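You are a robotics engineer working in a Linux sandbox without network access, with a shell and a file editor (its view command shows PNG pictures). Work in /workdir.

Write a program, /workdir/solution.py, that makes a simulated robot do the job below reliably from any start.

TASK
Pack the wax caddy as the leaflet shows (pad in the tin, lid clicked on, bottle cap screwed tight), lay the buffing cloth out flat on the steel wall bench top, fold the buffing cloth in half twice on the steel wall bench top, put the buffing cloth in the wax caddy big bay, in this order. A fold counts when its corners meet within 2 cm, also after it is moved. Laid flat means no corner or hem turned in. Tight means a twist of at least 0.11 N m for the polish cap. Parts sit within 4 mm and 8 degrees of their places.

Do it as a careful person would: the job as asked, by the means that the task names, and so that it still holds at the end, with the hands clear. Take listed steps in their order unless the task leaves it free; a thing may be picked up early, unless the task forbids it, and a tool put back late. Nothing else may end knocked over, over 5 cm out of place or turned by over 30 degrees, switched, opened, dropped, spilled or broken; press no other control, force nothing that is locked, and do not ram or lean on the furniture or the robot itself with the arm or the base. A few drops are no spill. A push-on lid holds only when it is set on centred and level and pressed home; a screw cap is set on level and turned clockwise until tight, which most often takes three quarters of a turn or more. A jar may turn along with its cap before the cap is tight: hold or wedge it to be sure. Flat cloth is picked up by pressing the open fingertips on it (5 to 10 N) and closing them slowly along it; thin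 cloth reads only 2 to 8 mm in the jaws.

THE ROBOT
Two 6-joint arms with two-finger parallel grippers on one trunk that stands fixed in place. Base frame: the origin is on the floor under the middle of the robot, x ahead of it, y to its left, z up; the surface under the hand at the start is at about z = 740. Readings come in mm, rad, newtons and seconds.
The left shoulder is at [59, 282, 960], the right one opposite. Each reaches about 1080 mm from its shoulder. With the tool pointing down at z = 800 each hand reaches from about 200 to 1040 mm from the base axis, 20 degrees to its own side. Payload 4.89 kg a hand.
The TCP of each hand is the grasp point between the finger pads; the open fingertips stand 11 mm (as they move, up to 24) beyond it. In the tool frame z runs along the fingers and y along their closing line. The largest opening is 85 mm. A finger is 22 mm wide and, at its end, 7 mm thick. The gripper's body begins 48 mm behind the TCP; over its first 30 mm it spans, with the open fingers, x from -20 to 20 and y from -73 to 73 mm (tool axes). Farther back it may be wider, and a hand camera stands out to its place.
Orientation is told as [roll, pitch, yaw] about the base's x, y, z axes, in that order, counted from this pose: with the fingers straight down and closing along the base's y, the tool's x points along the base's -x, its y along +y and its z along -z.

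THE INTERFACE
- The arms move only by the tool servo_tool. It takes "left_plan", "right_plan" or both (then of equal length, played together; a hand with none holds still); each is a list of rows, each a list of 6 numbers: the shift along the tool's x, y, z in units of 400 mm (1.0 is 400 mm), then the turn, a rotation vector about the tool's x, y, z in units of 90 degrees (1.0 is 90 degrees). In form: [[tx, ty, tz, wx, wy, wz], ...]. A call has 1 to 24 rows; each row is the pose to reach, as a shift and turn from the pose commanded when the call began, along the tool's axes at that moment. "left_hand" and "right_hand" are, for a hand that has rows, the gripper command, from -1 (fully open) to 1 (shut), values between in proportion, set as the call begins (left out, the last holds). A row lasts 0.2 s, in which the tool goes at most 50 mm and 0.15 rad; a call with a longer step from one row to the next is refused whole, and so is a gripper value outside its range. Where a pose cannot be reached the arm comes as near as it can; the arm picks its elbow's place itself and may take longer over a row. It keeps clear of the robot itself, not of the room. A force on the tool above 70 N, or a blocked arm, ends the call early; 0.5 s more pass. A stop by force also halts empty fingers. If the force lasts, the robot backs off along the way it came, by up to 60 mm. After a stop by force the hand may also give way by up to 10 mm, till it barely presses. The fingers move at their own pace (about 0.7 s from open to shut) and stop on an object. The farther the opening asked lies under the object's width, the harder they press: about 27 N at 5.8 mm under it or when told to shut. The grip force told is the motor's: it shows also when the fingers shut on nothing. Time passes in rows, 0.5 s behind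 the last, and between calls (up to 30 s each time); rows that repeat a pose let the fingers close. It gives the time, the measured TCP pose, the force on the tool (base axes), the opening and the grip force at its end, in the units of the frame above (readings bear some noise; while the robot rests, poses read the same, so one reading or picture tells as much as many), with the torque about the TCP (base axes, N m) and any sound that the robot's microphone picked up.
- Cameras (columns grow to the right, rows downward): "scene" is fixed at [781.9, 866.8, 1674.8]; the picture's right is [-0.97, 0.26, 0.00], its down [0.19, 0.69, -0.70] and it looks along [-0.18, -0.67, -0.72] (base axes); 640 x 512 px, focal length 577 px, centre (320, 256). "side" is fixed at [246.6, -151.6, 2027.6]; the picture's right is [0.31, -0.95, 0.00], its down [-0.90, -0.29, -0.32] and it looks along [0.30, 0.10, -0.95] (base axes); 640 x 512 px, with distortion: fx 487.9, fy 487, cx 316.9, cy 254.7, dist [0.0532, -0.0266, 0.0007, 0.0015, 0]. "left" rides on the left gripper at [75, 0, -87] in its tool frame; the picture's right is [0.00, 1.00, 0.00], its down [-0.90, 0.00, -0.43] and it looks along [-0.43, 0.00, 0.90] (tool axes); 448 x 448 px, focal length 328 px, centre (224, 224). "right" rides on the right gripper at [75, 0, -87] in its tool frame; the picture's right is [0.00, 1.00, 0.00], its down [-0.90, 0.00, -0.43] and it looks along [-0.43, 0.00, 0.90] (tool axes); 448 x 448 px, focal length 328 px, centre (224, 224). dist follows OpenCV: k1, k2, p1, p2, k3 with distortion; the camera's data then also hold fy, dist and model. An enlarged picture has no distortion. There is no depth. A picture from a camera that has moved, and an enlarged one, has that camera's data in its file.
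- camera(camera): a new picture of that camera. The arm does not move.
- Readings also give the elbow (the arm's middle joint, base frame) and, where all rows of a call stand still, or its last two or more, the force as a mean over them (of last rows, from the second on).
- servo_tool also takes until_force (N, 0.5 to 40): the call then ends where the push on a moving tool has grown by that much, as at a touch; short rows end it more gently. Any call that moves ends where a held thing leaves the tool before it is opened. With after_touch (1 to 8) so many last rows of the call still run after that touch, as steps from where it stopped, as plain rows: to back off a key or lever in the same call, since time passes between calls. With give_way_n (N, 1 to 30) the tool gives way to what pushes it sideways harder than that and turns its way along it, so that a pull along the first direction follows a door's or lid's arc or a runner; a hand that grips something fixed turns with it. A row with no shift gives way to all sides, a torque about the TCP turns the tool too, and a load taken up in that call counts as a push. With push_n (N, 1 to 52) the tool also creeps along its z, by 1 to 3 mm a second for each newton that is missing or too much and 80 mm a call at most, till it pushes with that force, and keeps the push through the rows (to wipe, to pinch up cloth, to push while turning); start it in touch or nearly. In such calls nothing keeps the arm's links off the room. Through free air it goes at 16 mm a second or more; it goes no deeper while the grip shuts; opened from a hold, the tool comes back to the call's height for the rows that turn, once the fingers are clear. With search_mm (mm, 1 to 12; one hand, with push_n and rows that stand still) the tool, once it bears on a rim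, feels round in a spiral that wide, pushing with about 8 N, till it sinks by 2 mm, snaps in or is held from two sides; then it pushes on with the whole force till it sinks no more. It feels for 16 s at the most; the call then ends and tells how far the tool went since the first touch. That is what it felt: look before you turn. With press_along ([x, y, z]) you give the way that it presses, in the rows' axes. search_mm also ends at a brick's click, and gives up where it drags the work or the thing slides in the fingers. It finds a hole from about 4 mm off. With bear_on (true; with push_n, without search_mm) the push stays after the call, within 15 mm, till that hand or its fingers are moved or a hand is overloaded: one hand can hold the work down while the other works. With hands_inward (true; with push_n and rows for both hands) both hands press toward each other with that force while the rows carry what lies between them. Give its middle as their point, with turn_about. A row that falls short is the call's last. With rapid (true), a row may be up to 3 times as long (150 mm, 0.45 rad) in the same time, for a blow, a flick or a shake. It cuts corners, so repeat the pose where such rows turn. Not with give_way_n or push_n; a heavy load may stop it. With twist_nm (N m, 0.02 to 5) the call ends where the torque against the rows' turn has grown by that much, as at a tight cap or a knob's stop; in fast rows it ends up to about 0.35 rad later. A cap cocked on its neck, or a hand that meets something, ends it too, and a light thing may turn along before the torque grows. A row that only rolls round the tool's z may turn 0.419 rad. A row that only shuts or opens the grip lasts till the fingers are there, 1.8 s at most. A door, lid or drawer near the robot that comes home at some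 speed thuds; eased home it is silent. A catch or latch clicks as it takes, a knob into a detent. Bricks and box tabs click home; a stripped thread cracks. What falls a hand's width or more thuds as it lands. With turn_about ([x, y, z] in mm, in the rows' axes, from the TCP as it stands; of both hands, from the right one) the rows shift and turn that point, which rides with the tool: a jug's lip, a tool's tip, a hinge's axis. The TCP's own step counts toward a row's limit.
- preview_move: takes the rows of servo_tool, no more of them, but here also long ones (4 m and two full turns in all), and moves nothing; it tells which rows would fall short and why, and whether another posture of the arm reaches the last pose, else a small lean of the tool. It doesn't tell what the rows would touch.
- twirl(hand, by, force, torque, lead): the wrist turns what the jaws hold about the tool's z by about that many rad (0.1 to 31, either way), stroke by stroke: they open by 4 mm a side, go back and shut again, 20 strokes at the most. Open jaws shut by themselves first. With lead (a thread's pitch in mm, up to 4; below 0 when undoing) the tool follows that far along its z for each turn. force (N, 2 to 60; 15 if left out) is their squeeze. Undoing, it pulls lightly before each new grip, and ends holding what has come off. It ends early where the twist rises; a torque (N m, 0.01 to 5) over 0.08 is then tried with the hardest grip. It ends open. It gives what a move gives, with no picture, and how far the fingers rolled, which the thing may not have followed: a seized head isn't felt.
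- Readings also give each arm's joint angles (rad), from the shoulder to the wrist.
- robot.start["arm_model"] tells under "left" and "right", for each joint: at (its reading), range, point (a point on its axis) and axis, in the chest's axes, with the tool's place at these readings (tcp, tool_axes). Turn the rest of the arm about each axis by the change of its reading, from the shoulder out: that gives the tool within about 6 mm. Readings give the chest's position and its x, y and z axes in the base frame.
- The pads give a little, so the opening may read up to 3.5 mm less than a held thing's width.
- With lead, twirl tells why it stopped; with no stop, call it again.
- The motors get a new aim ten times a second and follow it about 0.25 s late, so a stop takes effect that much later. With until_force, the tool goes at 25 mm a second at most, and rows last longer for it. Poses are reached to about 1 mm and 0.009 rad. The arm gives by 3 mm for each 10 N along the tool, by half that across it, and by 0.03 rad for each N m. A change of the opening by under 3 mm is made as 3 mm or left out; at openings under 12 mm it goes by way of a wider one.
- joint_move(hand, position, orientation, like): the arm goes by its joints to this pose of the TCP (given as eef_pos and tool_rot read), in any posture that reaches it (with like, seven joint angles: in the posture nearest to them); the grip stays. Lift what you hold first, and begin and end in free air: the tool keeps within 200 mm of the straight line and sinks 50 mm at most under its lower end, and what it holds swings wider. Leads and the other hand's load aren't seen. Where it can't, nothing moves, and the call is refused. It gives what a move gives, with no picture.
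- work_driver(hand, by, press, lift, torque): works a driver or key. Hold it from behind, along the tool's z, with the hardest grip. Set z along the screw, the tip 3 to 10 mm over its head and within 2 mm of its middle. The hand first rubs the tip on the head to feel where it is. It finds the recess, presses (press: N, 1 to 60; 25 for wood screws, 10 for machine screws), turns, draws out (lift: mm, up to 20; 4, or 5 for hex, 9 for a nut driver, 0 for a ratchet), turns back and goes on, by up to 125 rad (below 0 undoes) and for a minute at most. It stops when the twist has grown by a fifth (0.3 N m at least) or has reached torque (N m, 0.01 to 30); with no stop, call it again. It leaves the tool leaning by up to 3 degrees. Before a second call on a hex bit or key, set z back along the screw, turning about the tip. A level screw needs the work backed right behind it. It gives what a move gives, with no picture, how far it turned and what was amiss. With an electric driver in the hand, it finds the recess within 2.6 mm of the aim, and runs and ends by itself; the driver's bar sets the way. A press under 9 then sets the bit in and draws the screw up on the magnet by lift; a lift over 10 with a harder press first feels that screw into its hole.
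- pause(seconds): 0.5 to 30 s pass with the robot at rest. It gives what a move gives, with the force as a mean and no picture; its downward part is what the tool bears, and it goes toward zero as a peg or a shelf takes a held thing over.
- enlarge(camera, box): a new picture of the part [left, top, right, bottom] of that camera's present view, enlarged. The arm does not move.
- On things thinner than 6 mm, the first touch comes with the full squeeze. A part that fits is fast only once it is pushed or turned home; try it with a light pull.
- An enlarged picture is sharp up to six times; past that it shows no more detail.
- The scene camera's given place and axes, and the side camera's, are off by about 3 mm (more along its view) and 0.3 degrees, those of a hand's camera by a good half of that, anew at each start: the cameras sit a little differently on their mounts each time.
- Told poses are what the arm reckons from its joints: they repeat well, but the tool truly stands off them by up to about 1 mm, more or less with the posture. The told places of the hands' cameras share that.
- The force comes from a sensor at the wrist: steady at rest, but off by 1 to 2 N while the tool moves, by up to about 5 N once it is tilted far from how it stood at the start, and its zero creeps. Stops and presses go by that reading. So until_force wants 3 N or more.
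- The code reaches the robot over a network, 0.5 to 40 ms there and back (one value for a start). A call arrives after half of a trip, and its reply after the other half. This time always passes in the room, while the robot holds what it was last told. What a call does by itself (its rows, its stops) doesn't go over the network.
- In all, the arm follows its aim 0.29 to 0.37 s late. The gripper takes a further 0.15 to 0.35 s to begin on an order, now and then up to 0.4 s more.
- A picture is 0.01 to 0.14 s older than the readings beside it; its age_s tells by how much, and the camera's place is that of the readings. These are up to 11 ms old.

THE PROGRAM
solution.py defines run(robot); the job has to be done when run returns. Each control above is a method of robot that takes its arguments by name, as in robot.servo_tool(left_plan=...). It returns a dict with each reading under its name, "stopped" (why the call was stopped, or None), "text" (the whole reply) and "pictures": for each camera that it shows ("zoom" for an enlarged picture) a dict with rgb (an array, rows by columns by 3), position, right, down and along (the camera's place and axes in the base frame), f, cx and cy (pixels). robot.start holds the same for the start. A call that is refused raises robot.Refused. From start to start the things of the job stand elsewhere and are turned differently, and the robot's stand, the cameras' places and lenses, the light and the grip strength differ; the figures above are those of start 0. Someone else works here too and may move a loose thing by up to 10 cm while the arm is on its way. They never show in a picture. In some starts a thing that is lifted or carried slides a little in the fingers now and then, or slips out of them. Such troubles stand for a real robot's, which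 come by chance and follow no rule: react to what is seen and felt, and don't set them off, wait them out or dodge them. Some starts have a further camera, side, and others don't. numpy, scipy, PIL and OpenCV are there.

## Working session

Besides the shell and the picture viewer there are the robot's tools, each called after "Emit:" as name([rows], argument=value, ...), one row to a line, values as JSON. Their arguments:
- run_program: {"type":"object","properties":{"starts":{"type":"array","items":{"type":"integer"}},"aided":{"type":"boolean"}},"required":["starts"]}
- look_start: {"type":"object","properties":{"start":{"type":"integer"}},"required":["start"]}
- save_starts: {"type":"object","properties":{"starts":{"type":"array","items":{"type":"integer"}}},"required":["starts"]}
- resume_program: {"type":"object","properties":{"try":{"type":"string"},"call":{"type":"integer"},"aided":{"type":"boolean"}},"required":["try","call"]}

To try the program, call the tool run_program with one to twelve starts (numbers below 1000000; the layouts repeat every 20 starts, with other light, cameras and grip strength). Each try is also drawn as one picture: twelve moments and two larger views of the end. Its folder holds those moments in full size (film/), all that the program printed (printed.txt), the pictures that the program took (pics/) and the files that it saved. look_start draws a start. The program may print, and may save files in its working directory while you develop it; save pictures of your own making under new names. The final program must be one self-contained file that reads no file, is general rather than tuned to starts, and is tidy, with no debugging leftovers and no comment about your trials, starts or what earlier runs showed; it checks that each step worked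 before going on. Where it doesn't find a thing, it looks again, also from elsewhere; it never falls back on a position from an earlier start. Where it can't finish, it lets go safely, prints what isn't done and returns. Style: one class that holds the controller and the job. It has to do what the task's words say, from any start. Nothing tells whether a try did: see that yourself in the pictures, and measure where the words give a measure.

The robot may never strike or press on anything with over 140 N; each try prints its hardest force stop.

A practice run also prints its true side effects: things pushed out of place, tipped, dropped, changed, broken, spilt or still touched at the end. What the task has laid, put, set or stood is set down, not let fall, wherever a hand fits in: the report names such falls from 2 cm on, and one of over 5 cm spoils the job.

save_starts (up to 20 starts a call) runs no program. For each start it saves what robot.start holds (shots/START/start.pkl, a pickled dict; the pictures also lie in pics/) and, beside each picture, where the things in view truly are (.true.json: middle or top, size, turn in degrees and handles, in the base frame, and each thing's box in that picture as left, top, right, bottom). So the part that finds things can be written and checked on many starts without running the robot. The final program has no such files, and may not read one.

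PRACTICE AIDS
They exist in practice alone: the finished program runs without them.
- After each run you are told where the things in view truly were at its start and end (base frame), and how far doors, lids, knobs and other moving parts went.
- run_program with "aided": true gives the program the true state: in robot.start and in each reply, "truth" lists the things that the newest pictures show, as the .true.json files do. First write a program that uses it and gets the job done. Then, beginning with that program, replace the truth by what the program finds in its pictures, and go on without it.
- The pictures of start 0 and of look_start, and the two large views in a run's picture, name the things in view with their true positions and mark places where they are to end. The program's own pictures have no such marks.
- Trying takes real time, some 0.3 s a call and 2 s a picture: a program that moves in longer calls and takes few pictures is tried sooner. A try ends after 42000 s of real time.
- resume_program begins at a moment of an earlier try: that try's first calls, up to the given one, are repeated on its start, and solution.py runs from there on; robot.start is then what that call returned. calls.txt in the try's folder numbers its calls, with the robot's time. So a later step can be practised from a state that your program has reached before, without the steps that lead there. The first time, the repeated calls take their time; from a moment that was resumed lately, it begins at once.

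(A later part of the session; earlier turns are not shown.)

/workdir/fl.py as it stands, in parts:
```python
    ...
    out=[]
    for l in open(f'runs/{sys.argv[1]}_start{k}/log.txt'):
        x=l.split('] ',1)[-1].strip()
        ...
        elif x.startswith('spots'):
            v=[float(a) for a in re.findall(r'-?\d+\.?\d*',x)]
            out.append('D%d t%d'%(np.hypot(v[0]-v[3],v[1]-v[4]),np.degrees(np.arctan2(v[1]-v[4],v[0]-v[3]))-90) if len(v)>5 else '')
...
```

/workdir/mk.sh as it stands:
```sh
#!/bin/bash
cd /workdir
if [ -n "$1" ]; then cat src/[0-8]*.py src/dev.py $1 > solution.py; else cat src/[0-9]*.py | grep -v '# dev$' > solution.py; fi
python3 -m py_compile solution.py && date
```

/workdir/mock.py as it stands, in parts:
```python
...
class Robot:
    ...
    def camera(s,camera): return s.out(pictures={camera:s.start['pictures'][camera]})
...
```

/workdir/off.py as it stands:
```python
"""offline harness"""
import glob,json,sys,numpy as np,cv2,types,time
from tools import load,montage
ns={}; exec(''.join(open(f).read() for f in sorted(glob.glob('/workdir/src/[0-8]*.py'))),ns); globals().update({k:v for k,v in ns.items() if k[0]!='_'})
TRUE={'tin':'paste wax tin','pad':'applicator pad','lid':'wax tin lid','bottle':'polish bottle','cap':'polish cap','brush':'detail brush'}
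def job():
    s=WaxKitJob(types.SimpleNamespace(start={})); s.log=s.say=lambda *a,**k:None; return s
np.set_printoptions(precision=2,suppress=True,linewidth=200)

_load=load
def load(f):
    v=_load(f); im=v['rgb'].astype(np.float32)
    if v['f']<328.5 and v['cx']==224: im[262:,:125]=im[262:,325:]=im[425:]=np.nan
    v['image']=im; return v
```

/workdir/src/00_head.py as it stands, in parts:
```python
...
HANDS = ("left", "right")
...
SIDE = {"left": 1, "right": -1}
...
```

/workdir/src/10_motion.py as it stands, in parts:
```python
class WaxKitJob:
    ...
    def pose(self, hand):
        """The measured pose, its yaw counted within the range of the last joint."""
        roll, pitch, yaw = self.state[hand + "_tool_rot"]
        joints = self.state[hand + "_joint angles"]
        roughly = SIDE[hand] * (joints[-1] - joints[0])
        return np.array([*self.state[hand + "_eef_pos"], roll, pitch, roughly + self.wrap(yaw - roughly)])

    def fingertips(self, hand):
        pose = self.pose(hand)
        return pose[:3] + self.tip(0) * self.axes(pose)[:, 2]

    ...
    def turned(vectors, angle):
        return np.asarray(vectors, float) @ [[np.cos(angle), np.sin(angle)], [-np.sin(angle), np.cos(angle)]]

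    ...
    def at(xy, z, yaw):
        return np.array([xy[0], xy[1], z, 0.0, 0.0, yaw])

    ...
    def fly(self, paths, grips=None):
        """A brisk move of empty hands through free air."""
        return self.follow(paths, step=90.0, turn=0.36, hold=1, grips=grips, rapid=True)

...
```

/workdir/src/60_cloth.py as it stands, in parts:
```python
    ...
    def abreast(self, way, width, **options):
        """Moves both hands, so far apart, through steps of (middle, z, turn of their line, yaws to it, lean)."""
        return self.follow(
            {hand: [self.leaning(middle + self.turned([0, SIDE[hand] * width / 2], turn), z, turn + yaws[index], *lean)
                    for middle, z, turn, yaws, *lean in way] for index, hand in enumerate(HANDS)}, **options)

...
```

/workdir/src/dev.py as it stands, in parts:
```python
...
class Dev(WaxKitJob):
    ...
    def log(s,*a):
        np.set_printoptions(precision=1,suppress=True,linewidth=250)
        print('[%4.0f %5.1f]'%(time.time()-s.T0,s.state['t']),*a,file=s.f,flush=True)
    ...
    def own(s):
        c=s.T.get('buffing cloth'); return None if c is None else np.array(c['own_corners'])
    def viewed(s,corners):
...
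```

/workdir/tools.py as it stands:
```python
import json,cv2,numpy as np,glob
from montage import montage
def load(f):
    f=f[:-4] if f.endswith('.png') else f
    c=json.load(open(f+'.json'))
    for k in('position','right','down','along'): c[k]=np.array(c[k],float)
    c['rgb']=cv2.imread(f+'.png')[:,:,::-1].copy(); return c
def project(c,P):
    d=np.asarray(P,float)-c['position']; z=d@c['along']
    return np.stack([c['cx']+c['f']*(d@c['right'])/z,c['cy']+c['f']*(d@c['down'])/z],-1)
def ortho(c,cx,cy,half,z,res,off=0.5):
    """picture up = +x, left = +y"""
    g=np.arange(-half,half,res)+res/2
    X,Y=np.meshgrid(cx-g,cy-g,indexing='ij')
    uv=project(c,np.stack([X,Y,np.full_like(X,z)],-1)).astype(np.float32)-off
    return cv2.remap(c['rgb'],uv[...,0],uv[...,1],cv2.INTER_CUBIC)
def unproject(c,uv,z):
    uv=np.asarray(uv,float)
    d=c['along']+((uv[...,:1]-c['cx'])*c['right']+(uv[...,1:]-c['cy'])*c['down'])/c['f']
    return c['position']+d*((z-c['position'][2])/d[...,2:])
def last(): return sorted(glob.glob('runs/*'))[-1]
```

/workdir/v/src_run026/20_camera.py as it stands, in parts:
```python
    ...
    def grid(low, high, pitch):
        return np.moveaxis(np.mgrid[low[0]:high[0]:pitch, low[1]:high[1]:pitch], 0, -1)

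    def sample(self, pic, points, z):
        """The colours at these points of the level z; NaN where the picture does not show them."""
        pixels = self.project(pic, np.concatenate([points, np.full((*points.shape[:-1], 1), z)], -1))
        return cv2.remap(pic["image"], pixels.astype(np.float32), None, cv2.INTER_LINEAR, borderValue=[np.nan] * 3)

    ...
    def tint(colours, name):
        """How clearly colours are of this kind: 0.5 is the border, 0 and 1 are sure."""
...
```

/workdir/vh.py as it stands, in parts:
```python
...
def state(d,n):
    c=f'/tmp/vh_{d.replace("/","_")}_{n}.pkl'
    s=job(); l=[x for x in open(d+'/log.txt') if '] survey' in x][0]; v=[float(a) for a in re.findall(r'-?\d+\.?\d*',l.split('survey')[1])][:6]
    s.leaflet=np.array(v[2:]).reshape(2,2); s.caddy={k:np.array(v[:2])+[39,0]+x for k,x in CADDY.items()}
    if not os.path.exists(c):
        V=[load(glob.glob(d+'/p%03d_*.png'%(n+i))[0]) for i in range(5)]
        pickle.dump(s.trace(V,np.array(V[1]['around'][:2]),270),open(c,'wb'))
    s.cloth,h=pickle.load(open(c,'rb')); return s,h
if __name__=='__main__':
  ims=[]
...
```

```bash
cd /workdir; cat > vs.py <<'EOF'
"""python3 vs.py run start[:first[:last[:step]]] ... : plan views of the cloth at each VIEW"""
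from off import *
import re,os
def tile(b,lab,half=200,px=300):
    d,n=os.path.dirname(b),int(os.path.basename(b)[1:4]); V=[load(glob.glob(d+'/p%03d_*.png'%(n+i))[0]) for i in range(5)]
    s=job(); m=np.array(V[1]['around'][:2]); p=2*half/px
    pts=s.grid(m-half,m+half,p)[:px,:px]; im=s.sample(V[1],pts,741); alt=s.sample(V[0],pts,741); im=np.nan_to_num(np.where(np.isnan(im),alt,im))
    g=im.mean(-1); mask=s.tint(cv2.GaussianBlur(im,(0,0),1),'purple')>.5
    g=cv2.GaussianBlur(g,(0,0),.7); mu=np.median(g[mask]) if mask.any() else 100
    o=np.where(mask,np.clip(150+(g/mu-1)*420,0,255),255).astype(np.uint8); im=cv2.cvtColor(o,cv2.COLOR_GRAY2BGR)
    T=next((v['cloth'] for v in V if v.get('cloth')),None)
    for i,c in enumerate(T['own_corners'] if T else []):
        q=((np.array(c[:2])-(m-half))/p).astype(int); cv2.circle(im,(int(q[1]),int(q[0])),3,(0,0,255),1); cv2.putText(im,'%d'%i+(':%d'%(c[2]-740) if c[2]>743 else ''),(int(q[1])+3,int(q[0])+12),0,.4,(0,0,255),1)
    cv2.putText(im,lab,(3,12),0,.42,(200,0,0),1); cv2.rectangle(im,(0,0),(px-1,px-1),(0,0,0),1); return im,(lambda xy:tuple(int(q) for q in ((xy-m+half)/p)[::-1]))
def sheet(ims,cols=6):
    while len(ims)%cols: ims.append(ims[0]*0)
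    cv2.imwrite('m1.png',np.vstack([np.hstack(ims[i:i+cols]) for i in range(0,len(ims),cols)]))
if __name__=='__main__':
    ims=[]
    for a in sys.argv[2:]:
        k,*sl=a.split(':'); d=f'runs/{sys.argv[1]}_start{k}'; L=open(d+'/log.txt').read().split('\n'); V=[]
        for i,l in enumerate(L):
            m=re.search(r'VIEW p(\d+) ([\d.]+)',l)
            if m:
                R='HOIST|SPREAD|HAUL|GAUGE|UNTUCK|FLIP|TUG|SMOOTH'; rest=[]
                for x in L[i+1:]:
                    if 'VIEW' in x: break
                    rest.append(x)
                act=next((re.search(R,x).group(0) for x in rest if re.search(R,x)),'')
                sp=next(([float(a) for a in re.findall(r'-?\d+\.?\d*',x.split('spots')[1])] for x in rest if 'spots' in x),[])
                V.append((glob.glob(d+'/p%03d_*.png'%int(m.group(1)))[0],f'{k}/{len(V)} {m.group(2)} then {act}',sp))
        for b,lab,sp in V[slice(*[int(x) if x else None for x in sl]) if sl else slice(None)]:
            im,px=tile(b,lab)
            for j in range(0,len(sp),3):
                for sg in (-1,1): cv2.line(im,*[px(np.array(sp[j:j+2])+job().turned([e,sg*21],np.radians(sp[j+2]))) for e in (-11,11)],(255,0,0) if j==0 else (0,160,255),2)
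            ims.append(im)
    sheet(ims)
EOF
python3 vs.py 044 65:3 70:6 71:4 74:4:7 75:2
```

```text
(no output)
```

View /workdir/m1.png

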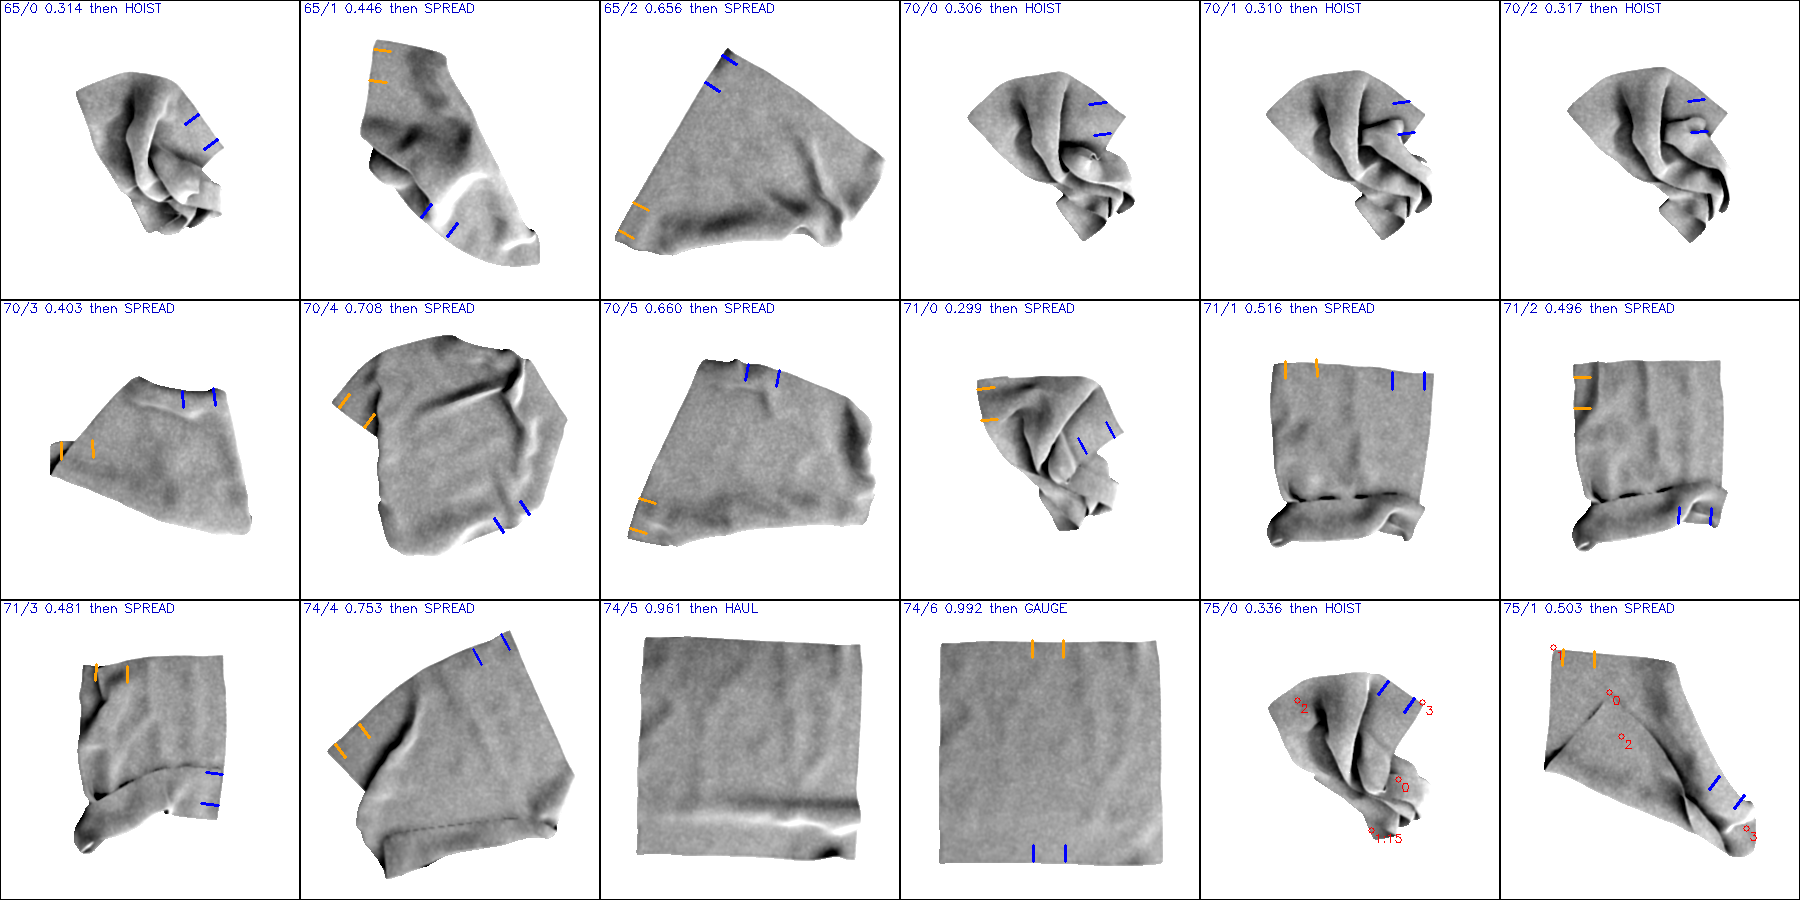

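```bash
cd /workdir; python3 vs.py 044 65:3: 70:6: 71:4: 75:3: 74:10: 66:8:
```

```text
(no output)
```

View /workdir/m1.png

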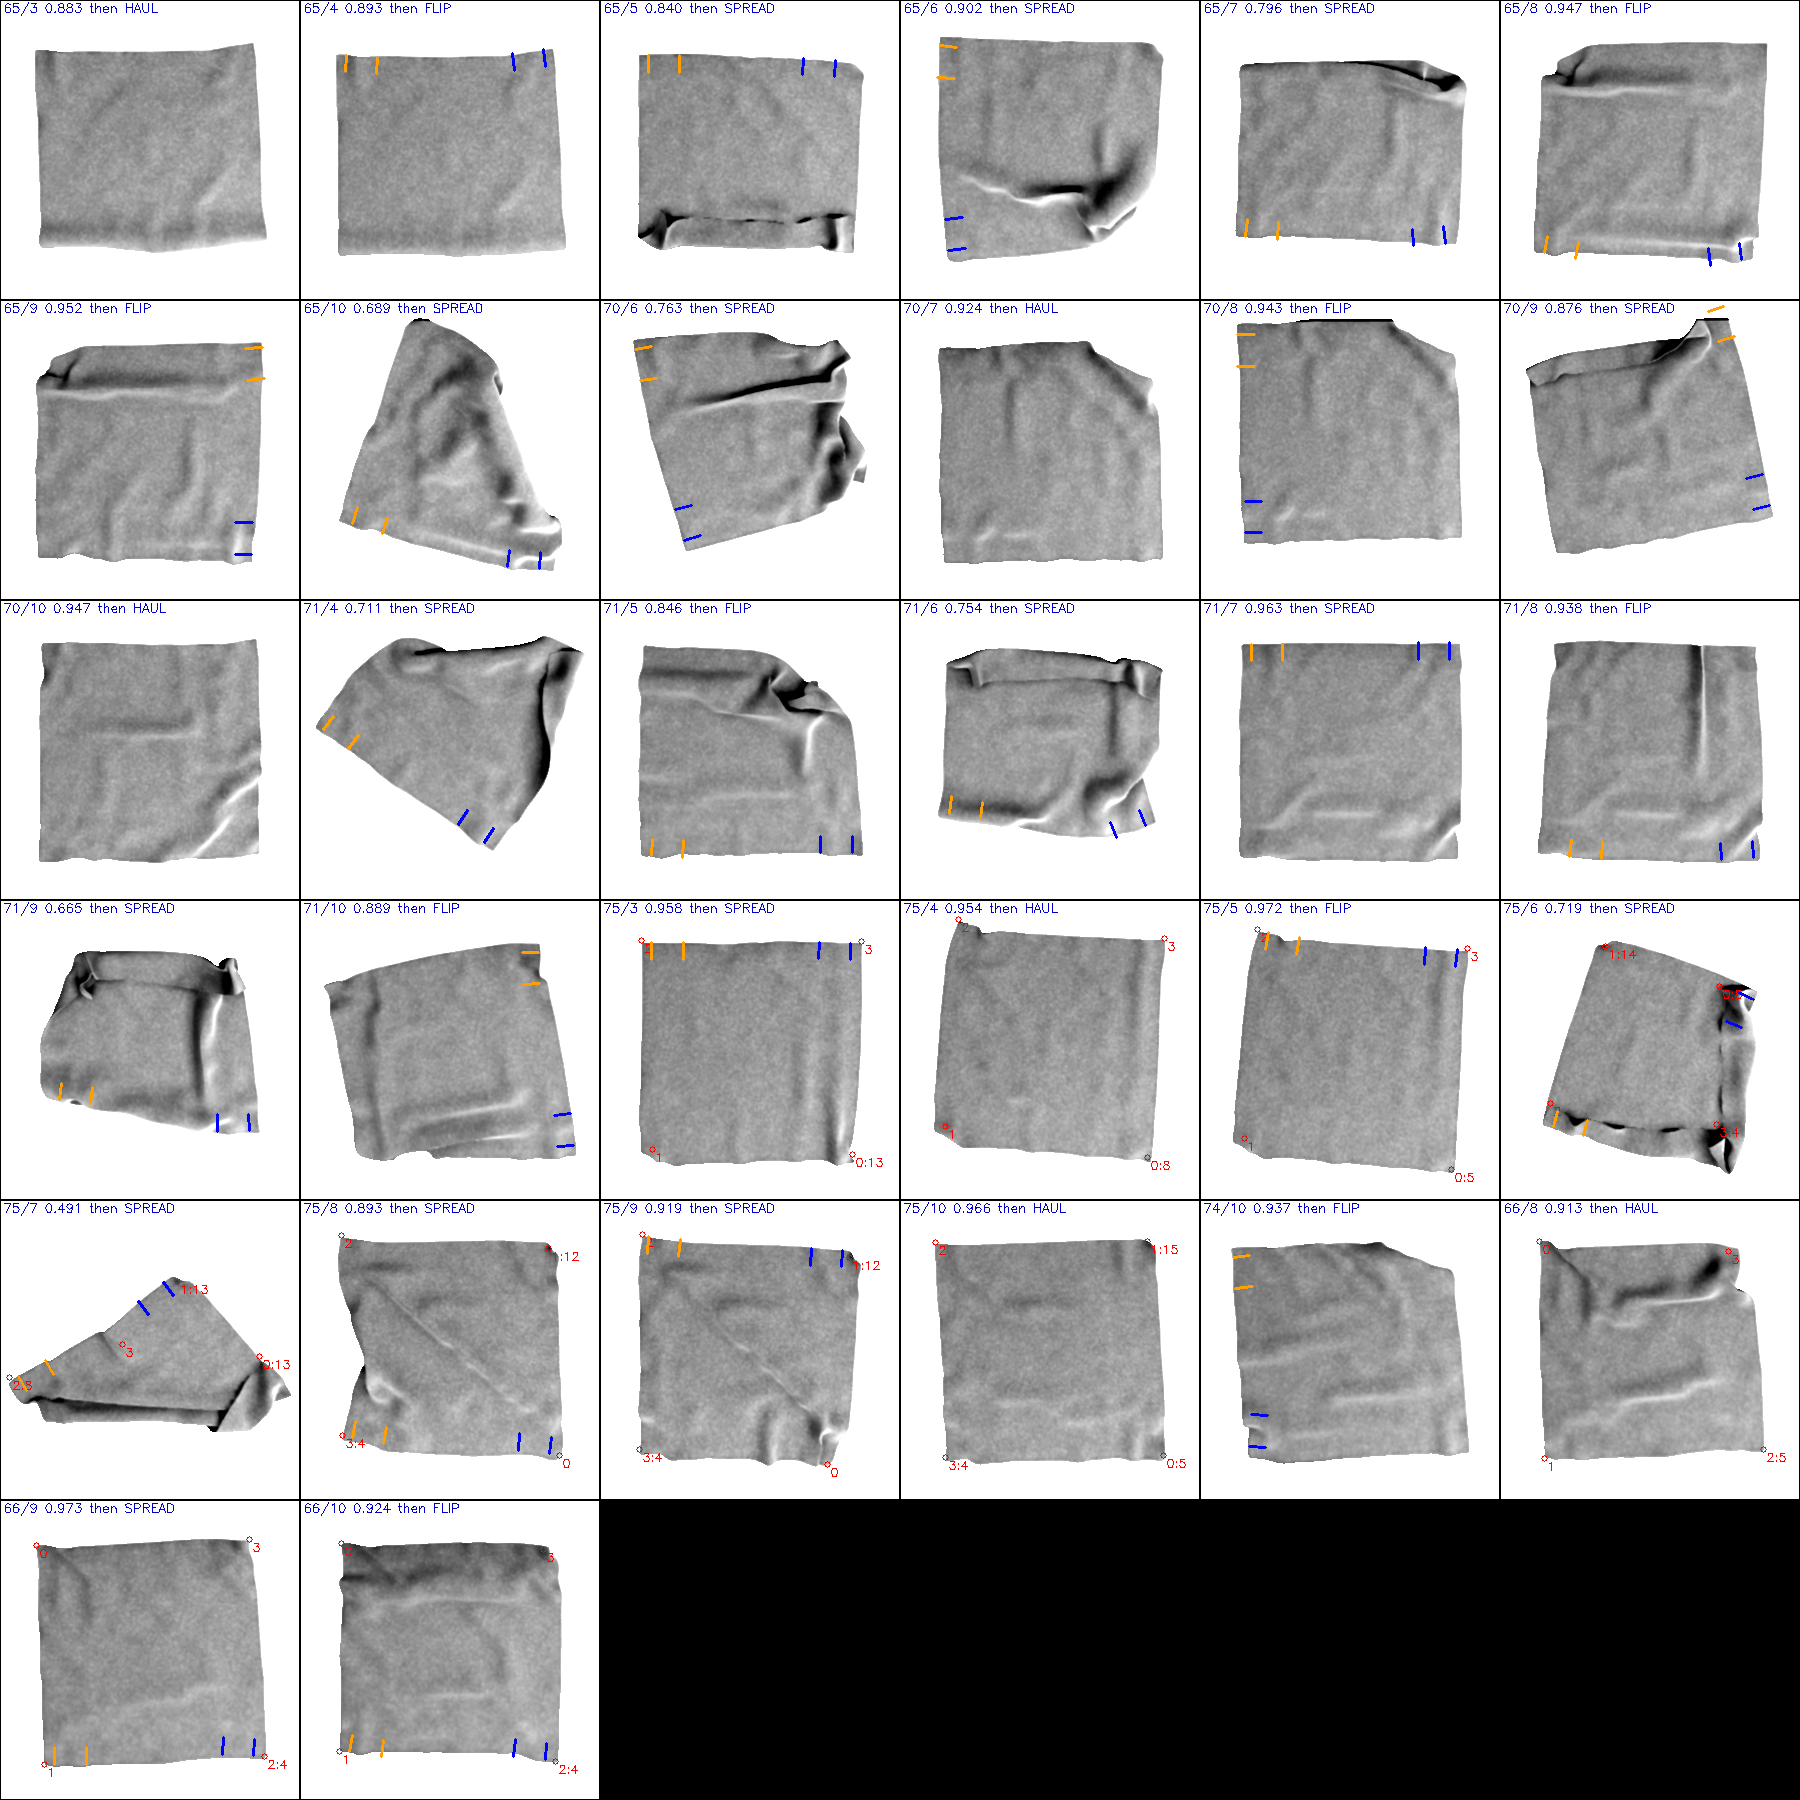

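```bash
cd /workdir; for r in $(ls runs | cut -c1-3 | sort -u); do n=$(cat runs/${r}_*/log.txt 2>/dev/null | grep -c 'VIEW p'); [ $n -gt 0 ] && echo $r $n $(ls runs | grep ^$r | sed 's/.*start//' | tr '\n' ' '); done
```

```text
019 193 40 41 42 43 44 45 46 47 48 49 50 51
026 123 52 53 54 55 56 57 58 59 60 61 62 63
044 132 64 65 66 67 68 69 70 71 72 73 74 75
```

```bash
cd /workdir; for r in 019 026; do for d in runs/${r}_start*; do echo -n "$d: "; grep -E 'VIEW p|HOIST|SPREAD|HAUL|FLIP|GAUGE|REFOLD' $d/log.txt | sed -E 's/^\[[^]]*\] //' | awk '{ if ($1=="VIEW") printf "%s ", $3; else printf "%s ", substr($1,1,2)}' | cut -c1-220; echo; done; done | grep -v '^$'; grep -n "def spread" -A22 runs/026_start52/solution.py; grep -n "def haul" -A14 runs/026_start52/solution.py
```

```text
runs/019_start40: 0.296 HO 0.756 HO 0.637 HO 0.599 HO 0.502 HO 0.617 SP 0.826 HA 0.840 SP 0.871 HA 0.881 SP 0.877 HA 0.882 SP 0.875 HA 0.880 SP 0.879 HA 0.881 SP 0.878 HA 0.881 SP 0.831 HA 0.876 SP 0.856 HA 0.874 SP 0.866 HA 0.866 SP 0.86
runs/019_start41: 0.288 HO 0.478 SP 0.805 HA 0.887 SP 0.949 HA 0.980 SP 0.963 HA 0.983 GA GA GA GA 
runs/019_start42: 0.295 HO 0.712 SP 0.992 GA GA GA GA 
runs/019_start43: 0.314 HO 0.657 SP 0.974 HA 0.990 GA GA GA GA 
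runs/019_start44: 0.327 HO 0.364 HO 0.412 HO 0.617 SP 0.826 HA 0.799 SP 0.805 HA 0.819 SP 0.816 HA 0.807 SP 0.826 HA 0.857 SP 0.888 HA 0.897 SP 0.888 HA 0.900 SP 0.890 HA 0.901 SP 0.893 HA 0.902 SP 0.899 HA 0.905 SP 0.892 HA 0.902 SP 0.96
runs/019_start45: 0.313 HO 0.603 HO 0.681 SP 0.850 HA 0.957 SP 0.982 HA 0.989 SP 0.988 HA 0.991 SP 0.986 HA 0.989 SP 0.991 HA 0.994 SP 0.987 HA 0.989 SP 0.988 HA 0.993 SP 0.987 HA 0.992 SP 0.988 HA 0.993 SP 0.992 HA 0.992 SP 0.993 HA 0.99
runs/019_start46: 0.307 HO 0.618 SP 0.613 SP 0.992 HA 0.995 SP 0.990 HA 0.998 GA GA GA GA 
runs/019_start47: 0.306 HO 0.427 SP 0.429 SP 0.479 SP 0.470 SP 0.832 HA 0.904 SP 0.969 HA 0.978 GA GA GA GA 
runs/019_start48: 0.303 HO 0.549 SP 0.973 HA 0.987 GA GA GA GA 
runs/019_start49: 0.297 HO 0.684 SP 0.957 HA 0.967 SP 0.979 HA 0.975 SP 0.980 HA 0.977 SP 0.978 HA 0.978 SP 0.979 HA 0.979 SP 0.980 HA 0.979 SP 0.979 HA 0.976 SP 0.971 HA 0.978 SP 0.978 HA 0.983 SP 0.981 HA 0.984 SP 0.976 HA 0.981 SP 0.98
runs/019_start50: 0.311 HO 0.718 SP 0.712 SP 0.790 SP 0.857 HA 0.867 SP 0.880 HA 0.882 SP 0.882 HA 0.880 SP 0.882 HA 0.885 SP 0.889 HA 0.894 SP 0.887 HA 0.887 SP 0.885 HA 0.885 SP 0.890 HA 0.889 SP 0.890 HA 0.891 SP 0.887 HA 0.891 SP 0.89
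runs/019_start51: 0.287 SP 0.724 SP 0.922 HA 0.950 SP 0.952 HA 0.965 SP 0.972 HA 0.977 GA GA GA GA 
runs/026_start52: 0.303 HO 0.428 HO 0.429 HO 0.320 HO 0.410 HO 0.405 HO 0.325 HO 0.373 SP 0.344 HO 0.385 HO 0.344 HO 0.279 SP 0.459 SP 0.915 FL 
runs/026_start53: 0.298 HO 0.729 SP 0.956 SP 0.984 HA 0.998 GA GA GA GA GA 
runs/026_start54: 0.306 HO 0.667 HO 0.624 HO 0.533 HO 0.858 SP 0.898 HA 0.895 SP 0.872 FL 0.761 SP 0.967 HA 0.979 SP 0.963 FL 0.746 SP 0.949 HO 
runs/026_start55: 0.341 HO 0.723 SP 0.979 GA GA GA GA 
runs/026_start56: 0.307 HO 0.439 HO 0.499 SP 0.294 HO 0.312 SP 0.968 HA 0.981 GA GA GA GA 
runs/026_start57: 0.306 HO 0.589 SP 0.859 FL 0.799 SP 0.989 GA GA GA GA 
runs/026_start58: 0.309 HO 0.456 HO 0.498 HO 0.541 HO 0.341 HO 0.507 HO 0.497 HO 0.428 HO 0.402 HO 0.455 HO 0.365 HO 0.522 SP 0.950 FL 0.831 SP 
runs/026_start59: 0.312 HO 0.551 HO 0.747 SP 0.507 HO 0.493 HO 0.398 HO 0.386 HO 0.321 HO 0.302 HO 0.314 HO 0.253 HO 0.263 HO 0.332 HO 0.475 HO 
runs/026_start60: 0.304 HO 0.703 SP 0.904 FL 0.843 SP 0.989 GA GA GA GA 
runs/026_start61: 0.305 HO 0.545 SP 0.363 HO 0.368 HO 0.496 HO 0.745 SP 0.817 FL 0.367 HO 0.442 HO 0.349 HO 0.350 HO 0.245 HO 0.340 HO 0.333 HO 
runs/026_start62: 0.290 HO 0.553 HO 0.536 HO 0.551 HO 0.389 HO 0.469 HO 0.464 SP 0.503 HO 0.465 HO 0.620 HO 0.662 HO 0.526 HO 0.486 HO 0.328 HO 
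runs/026_start63: 0.314 HO 0.570 HO 0.783 SP 0.973 HA 0.987 FL 0.801 HO 0.797 HO 0.796 HO 0.493 HO 0.395 HO 0.390 HO 0.397 SP 0.441 HO 0.436 HO 
983:    def spread(self, width, side, turned_over):
984-        """Lays the hanging cloth down so that it trails behind the held hem on this side (x)."""
985-        self.abreast([(self.work + (side * x, 0), z, 0, (0, 0))
986-                      for x, z in ((190, 1066), (170, 1010), (-95, 790), (-195, 770), (-195, 741 + 14 * turned_over))],
987-                     width, step=35)
988-        if turned_over:
989-            self.stand(dict.fromkeys(HANDS, 40))
990-        else:
991-            self.stand(dict.fromkeys(HANDS, 40), rows=3, push_n=5)
992-            self.follow({hand: [self.pose(hand) + [0, SIDE[hand] * 23, 0, 0, 0, 0]] for hand in HANDS}, step=6, push_n=5)
993-        self.lift_off(HANDS)
994-
995-    def haul(self, side):
996-        """Draws the cloth back by its trailing corners, which pulls out the wrinkles that the fingers left."""
997-        ways = {hand: np.array([side, SIDE[hand]]) for hand in HANDS}
998-        spots = {hand: (self.cloth[(self.cloth @ way).argmax()] - 20 * way, 0.0) for hand, way in ways.items()}
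999-        room = min(110, min(195 - side * (xy[0] - self.work[0]) for xy, _ in spots.values()))
1000-        if room > 20 and self.touch(spots, 10, 5):
1001-            self.follow({hand: [self.pose(hand) + [side * room, 3 * SIDE[hand], 0, 0, 0, 0]] for hand in HANDS},
1002-                        step=12, push_n=5)
1003-            self.lift_off(HANDS)
1004-
1005-    def flatten(self):
995:    def haul(self, side):
996-        """Draws the cloth back by its trailing corners, which pulls out the wrinkles that the fingers left."""
997-        ways = {hand: np.array([side, SIDE[hand]]) for hand in HANDS}
998-        spots = {hand: (self.cloth[(self.cloth @ way).argmax()] - 20 * way, 0.0) for hand, way in ways.items()}
999-        room = min(110, min(195 - side * (xy[0] - self.work[0]) for xy, _ in spots.values()))
1000-        if room > 20 and self.touch(spots, 10, 5):
1001-            self.follow({hand: [self.pose(hand) + [side * room, 3 * SIDE[hand], 0, 0, 0, 0]] for hand in HANDS},
1002-                        step=12, push_n=5)
1003-            self.lift_off(HANDS)
1004-
1005-    def flatten(self):
1006-        """Works the cloth by its free corners till it is seen to lie flat.
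1007-
1008-        Corners that still lie tucked under after the cloth was spread are freed by turning it over."""
1009-        around, tried, trailing, last = self.cloth.mean(0), [], 0, None
```

```bash
cd /workdir; python3 - <<'EOF'
import json,glob
for k in range(20):
    T={}
    for f in glob.glob(f'shots/{k}/pics/*.true.json'):
        d=json.load(open(f)); 
        for t in (d if isinstance(d,list) else d.get('things',d.get('truth',[]))): T[t['name']]=t
    if k==0: print(list(T))
    b=[t for n,t in T.items() if 'bench' in n]; c=[t for n,t in T.items() if 'bay' in n]
    print(k,[(t.get('centre') or t.get('top'),t.get('size'),t.get('yaw',t.get('turn'))) for t in b+c])
EOF
grep -n "def hoist" -A26 runs/026_start52/solution.py
```

```text
['paste wax tin', 'polish bottle', 'detail brush', 'applicator pad', 'wax tin lid', 'polish cap', 'buffing cloth', 'steel wall bench top', 'wax caddy big bay', 'wax caddy', 'leaflet']
0 [([680.0, -45.0, 740.0], [1190.0, 780.0], -90.0), ([691.0, -380.0, 744.0], [212.0, 212.0], -90.0)]
1 [([630.0, -45.0, 740.0], [1190.0, 780.0], -90.0), ([641.0, -380.0, 744.0], [212.0, 212.0], -90.0)]
2 [([680.0, 5.0, 740.0], [1190.0, 780.0], -90.0), ([691.0, -330.0, 744.0], [212.0, 212.0], -90.0)]
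3 [([630.0, -45.0, 740.0], [1190.0, 780.0], -90.0), ([641.0, -380.0, 744.0], [212.0, 212.0], -90.0)]
4 [([580.0, 5.0, 740.0], [1190.0, 780.0], -90.0), ([591.0, -330.0, 744.0], [212.0, 212.0], -90.0)]
5 [([680.0, -45.0, 740.0], [1190.0, 780.0], -90.0), ([691.0, -380.0, 744.0], [212.0, 212.0], -90.0)]
6 [([580.0, -45.0, 740.0], [1190.0, 780.0], -90.0), ([591.0, -380.0, 744.0], [212.0, 212.0], -90.0)]
7 [([730.0, -95.0, 740.0], [1190.0, 780.0], -90.0), ([741.0, -430.0, 744.0], [212.0, 212.0], -90.0)]
8 [([580.0, 55.0, 740.0], [1190.0, 780.0], -90.0), ([591.0, -280.0, 744.0], [212.0, 212.0], -90.0)]
9 [([630.0, -95.0, 740.0], [1190.0, 780.0], -90.0), ([641.0, -430.0, 744.0], [212.0, 212.0], -90.0)]
10 [([580.0, -45.0, 740.0], [1190.0, 780.0], -90.0), ([591.0, -380.0, 744.0], [212.0, 212.0], -90.0)]
11 [([630.0, -145.0, 740.0], [1190.0, 780.0], -90.0), ([641.0, -480.0, 744.0], [212.0, 212.0], -90.0)]
12 [([680.0, -95.0, 740.0], [1190.0, 780.0], -90.0), ([691.0, -430.0, 744.0], [212.0, 212.0], -90.0)]
13 [([680.0, -45.0, 740.0], [1190.0, 780.0], -90.0), ([691.0, -380.0, 744.0], [212.0, 212.0], -90.0)]
14 [([580.0, -45.0, 740.0], [1190.0, 780.0], -90.0), ([591.0, -380.0, 744.0], [212.0, 212.0], -90.0)]
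15 [([680.0, -95.0, 740.0], [1190.0, 780.0], -90.0), ([691.0, -430.0, 744.0], [212.0, 212.0], -90.0)]
16 [([580.0, 5.0, 740.0], [1190.0, 780.0], -90.0), ([591.0, -330.0, 744.0], [212.0, 212.0], -90.0)]
17 [([580.0, -45.0, 740.0], [1190.0, 780.0], -90.0), ([591.0, -380.0, 744.0], [212.0, 212.0], -90.0)]
18 [([580.0, 5.0, 740.0], [1190.0, 780.0], -90.0), ([591.0, -330.0, 744.0], [212.0, 212.0], -90.0)]
19 [([580.0, -45.0, 740.0], [1190.0, 780.0], -90.0), ([591.0, -380.0, 744.0], [212.0, 212.0], -90.0)]
933:    def hoist(self, corner, inset):
934-        """Shakes the cloth out by one point; gives where that comes to lie, or None."""
935-        xy = corner.xy + (inset + 6) * corner.inward
936-        yaw = self.wrap(self.bearing(corner.inward) - QUARTER, np.pi)
937-        hand = min(HANDS, key=lambda hand: self.stretch(hand, xy) + 10 * self.awkward(hand, xy, yaw))
938-        self.park(OTHER[hand])
939-        return self.trail(hand, corner.inward) if self.pinch({hand: (xy, yaw)}) else None
940-
941-    def hem_hold(self, left, right, inset):
942-        """How to take two corners as the ends of one hem: a cost, the spots, and the side (x) the cloth lies on."""
943-        across = left.xy - right.xy
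944-        turn = self.wrap(self.bearing(across) - QUARTER)
945-        side = 1 if self.turned(across, -QUARTER) @ (left.inward + right.inward) > 0 else -1
946-        spots, cost = {}, 3 * max(0, abs(turn) - 1.3) + max(0, np.linalg.norm(across) - CLOTH - 8)
947-        for hand, corner in zip(HANDS, (left, right)):
948-            body, along = (self.turned(corner.inward, sense * SIDE[hand] * side * np.pi / 4) for sense in (1, -1))
949-            twist = self.wrap(self.bearing(side * body) - turn)
950-            spots[hand] = corner.xy + inset * along + 0.4 * inset * body, turn + twist
951-            cost += 0.6 * abs(twist) + self.awkward(hand, *spots[hand]) / 8
952-        crowding = self.elbow_room(turn) + 10 - np.linalg.norm(spots["left"][0] - spots["right"][0])
953-        return cost + max(0, crowding) / 6, spots, side
954-
955-    def take_hem(self, spots):
956-        """Pinches a hem at both spots, lifts it and draws it taut; gives its width, or None if it is no hem."""
957-        across = spots["left"][0] - spots["right"][0]
958-        turn = self.wrap(self.bearing(across) - QUARTER)
959-        excess = np.linalg.norm(across) - max(195, self.elbow_room(turn) + 5)
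```

```bash
cd /workdir
cat > exps/near.py <<'EOF'
def run(robot):
    s=Dev(robot); s.leaflet=None
    s.fly({h:[s.at((400,10+SIDE[h]*105),1066,0)] for h in HANDS},dict.fromkeys(HANDS,0))
    for yc,lean in ((10,0),(100,0),(10,.4),(100,.4),(10,-.4)):
        for x,z in ((260,1066),(200,1066),(170,1066),(140,1066),(110,1066),(110,930),(140,930),(170,930),(200,930),(260,930),(300,1066)):
            way=[(np.array([x,yc]),z,0,(0,0),(1,0),lean)]
            try: s.abreast(way,210,step=45)
            except Exception as e: s.log(repr(e)[:200]); continue
            s.log(yc,lean,x,z,[(s.fingertips(h)-[x,yc+SIDE[h]*105,z]).round().tolist() for h in HANDS],[s.pose(h)[3:].round(2).tolist() for h in HANDS],(s.state['stopped'] or '')[:60],[l[:150] for l in s.state['text'].split('\n') if 'short' in l][:1])
            if (x,z)==(170,930) and yc==10 and lean==0:
                cv2.imwrite('near.png',robot.camera(camera='scene')['pictures']['scene']['rgb'][:,:,::-1])
EOF
./mk.sh exps/near.py
```

```text
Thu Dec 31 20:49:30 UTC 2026
```

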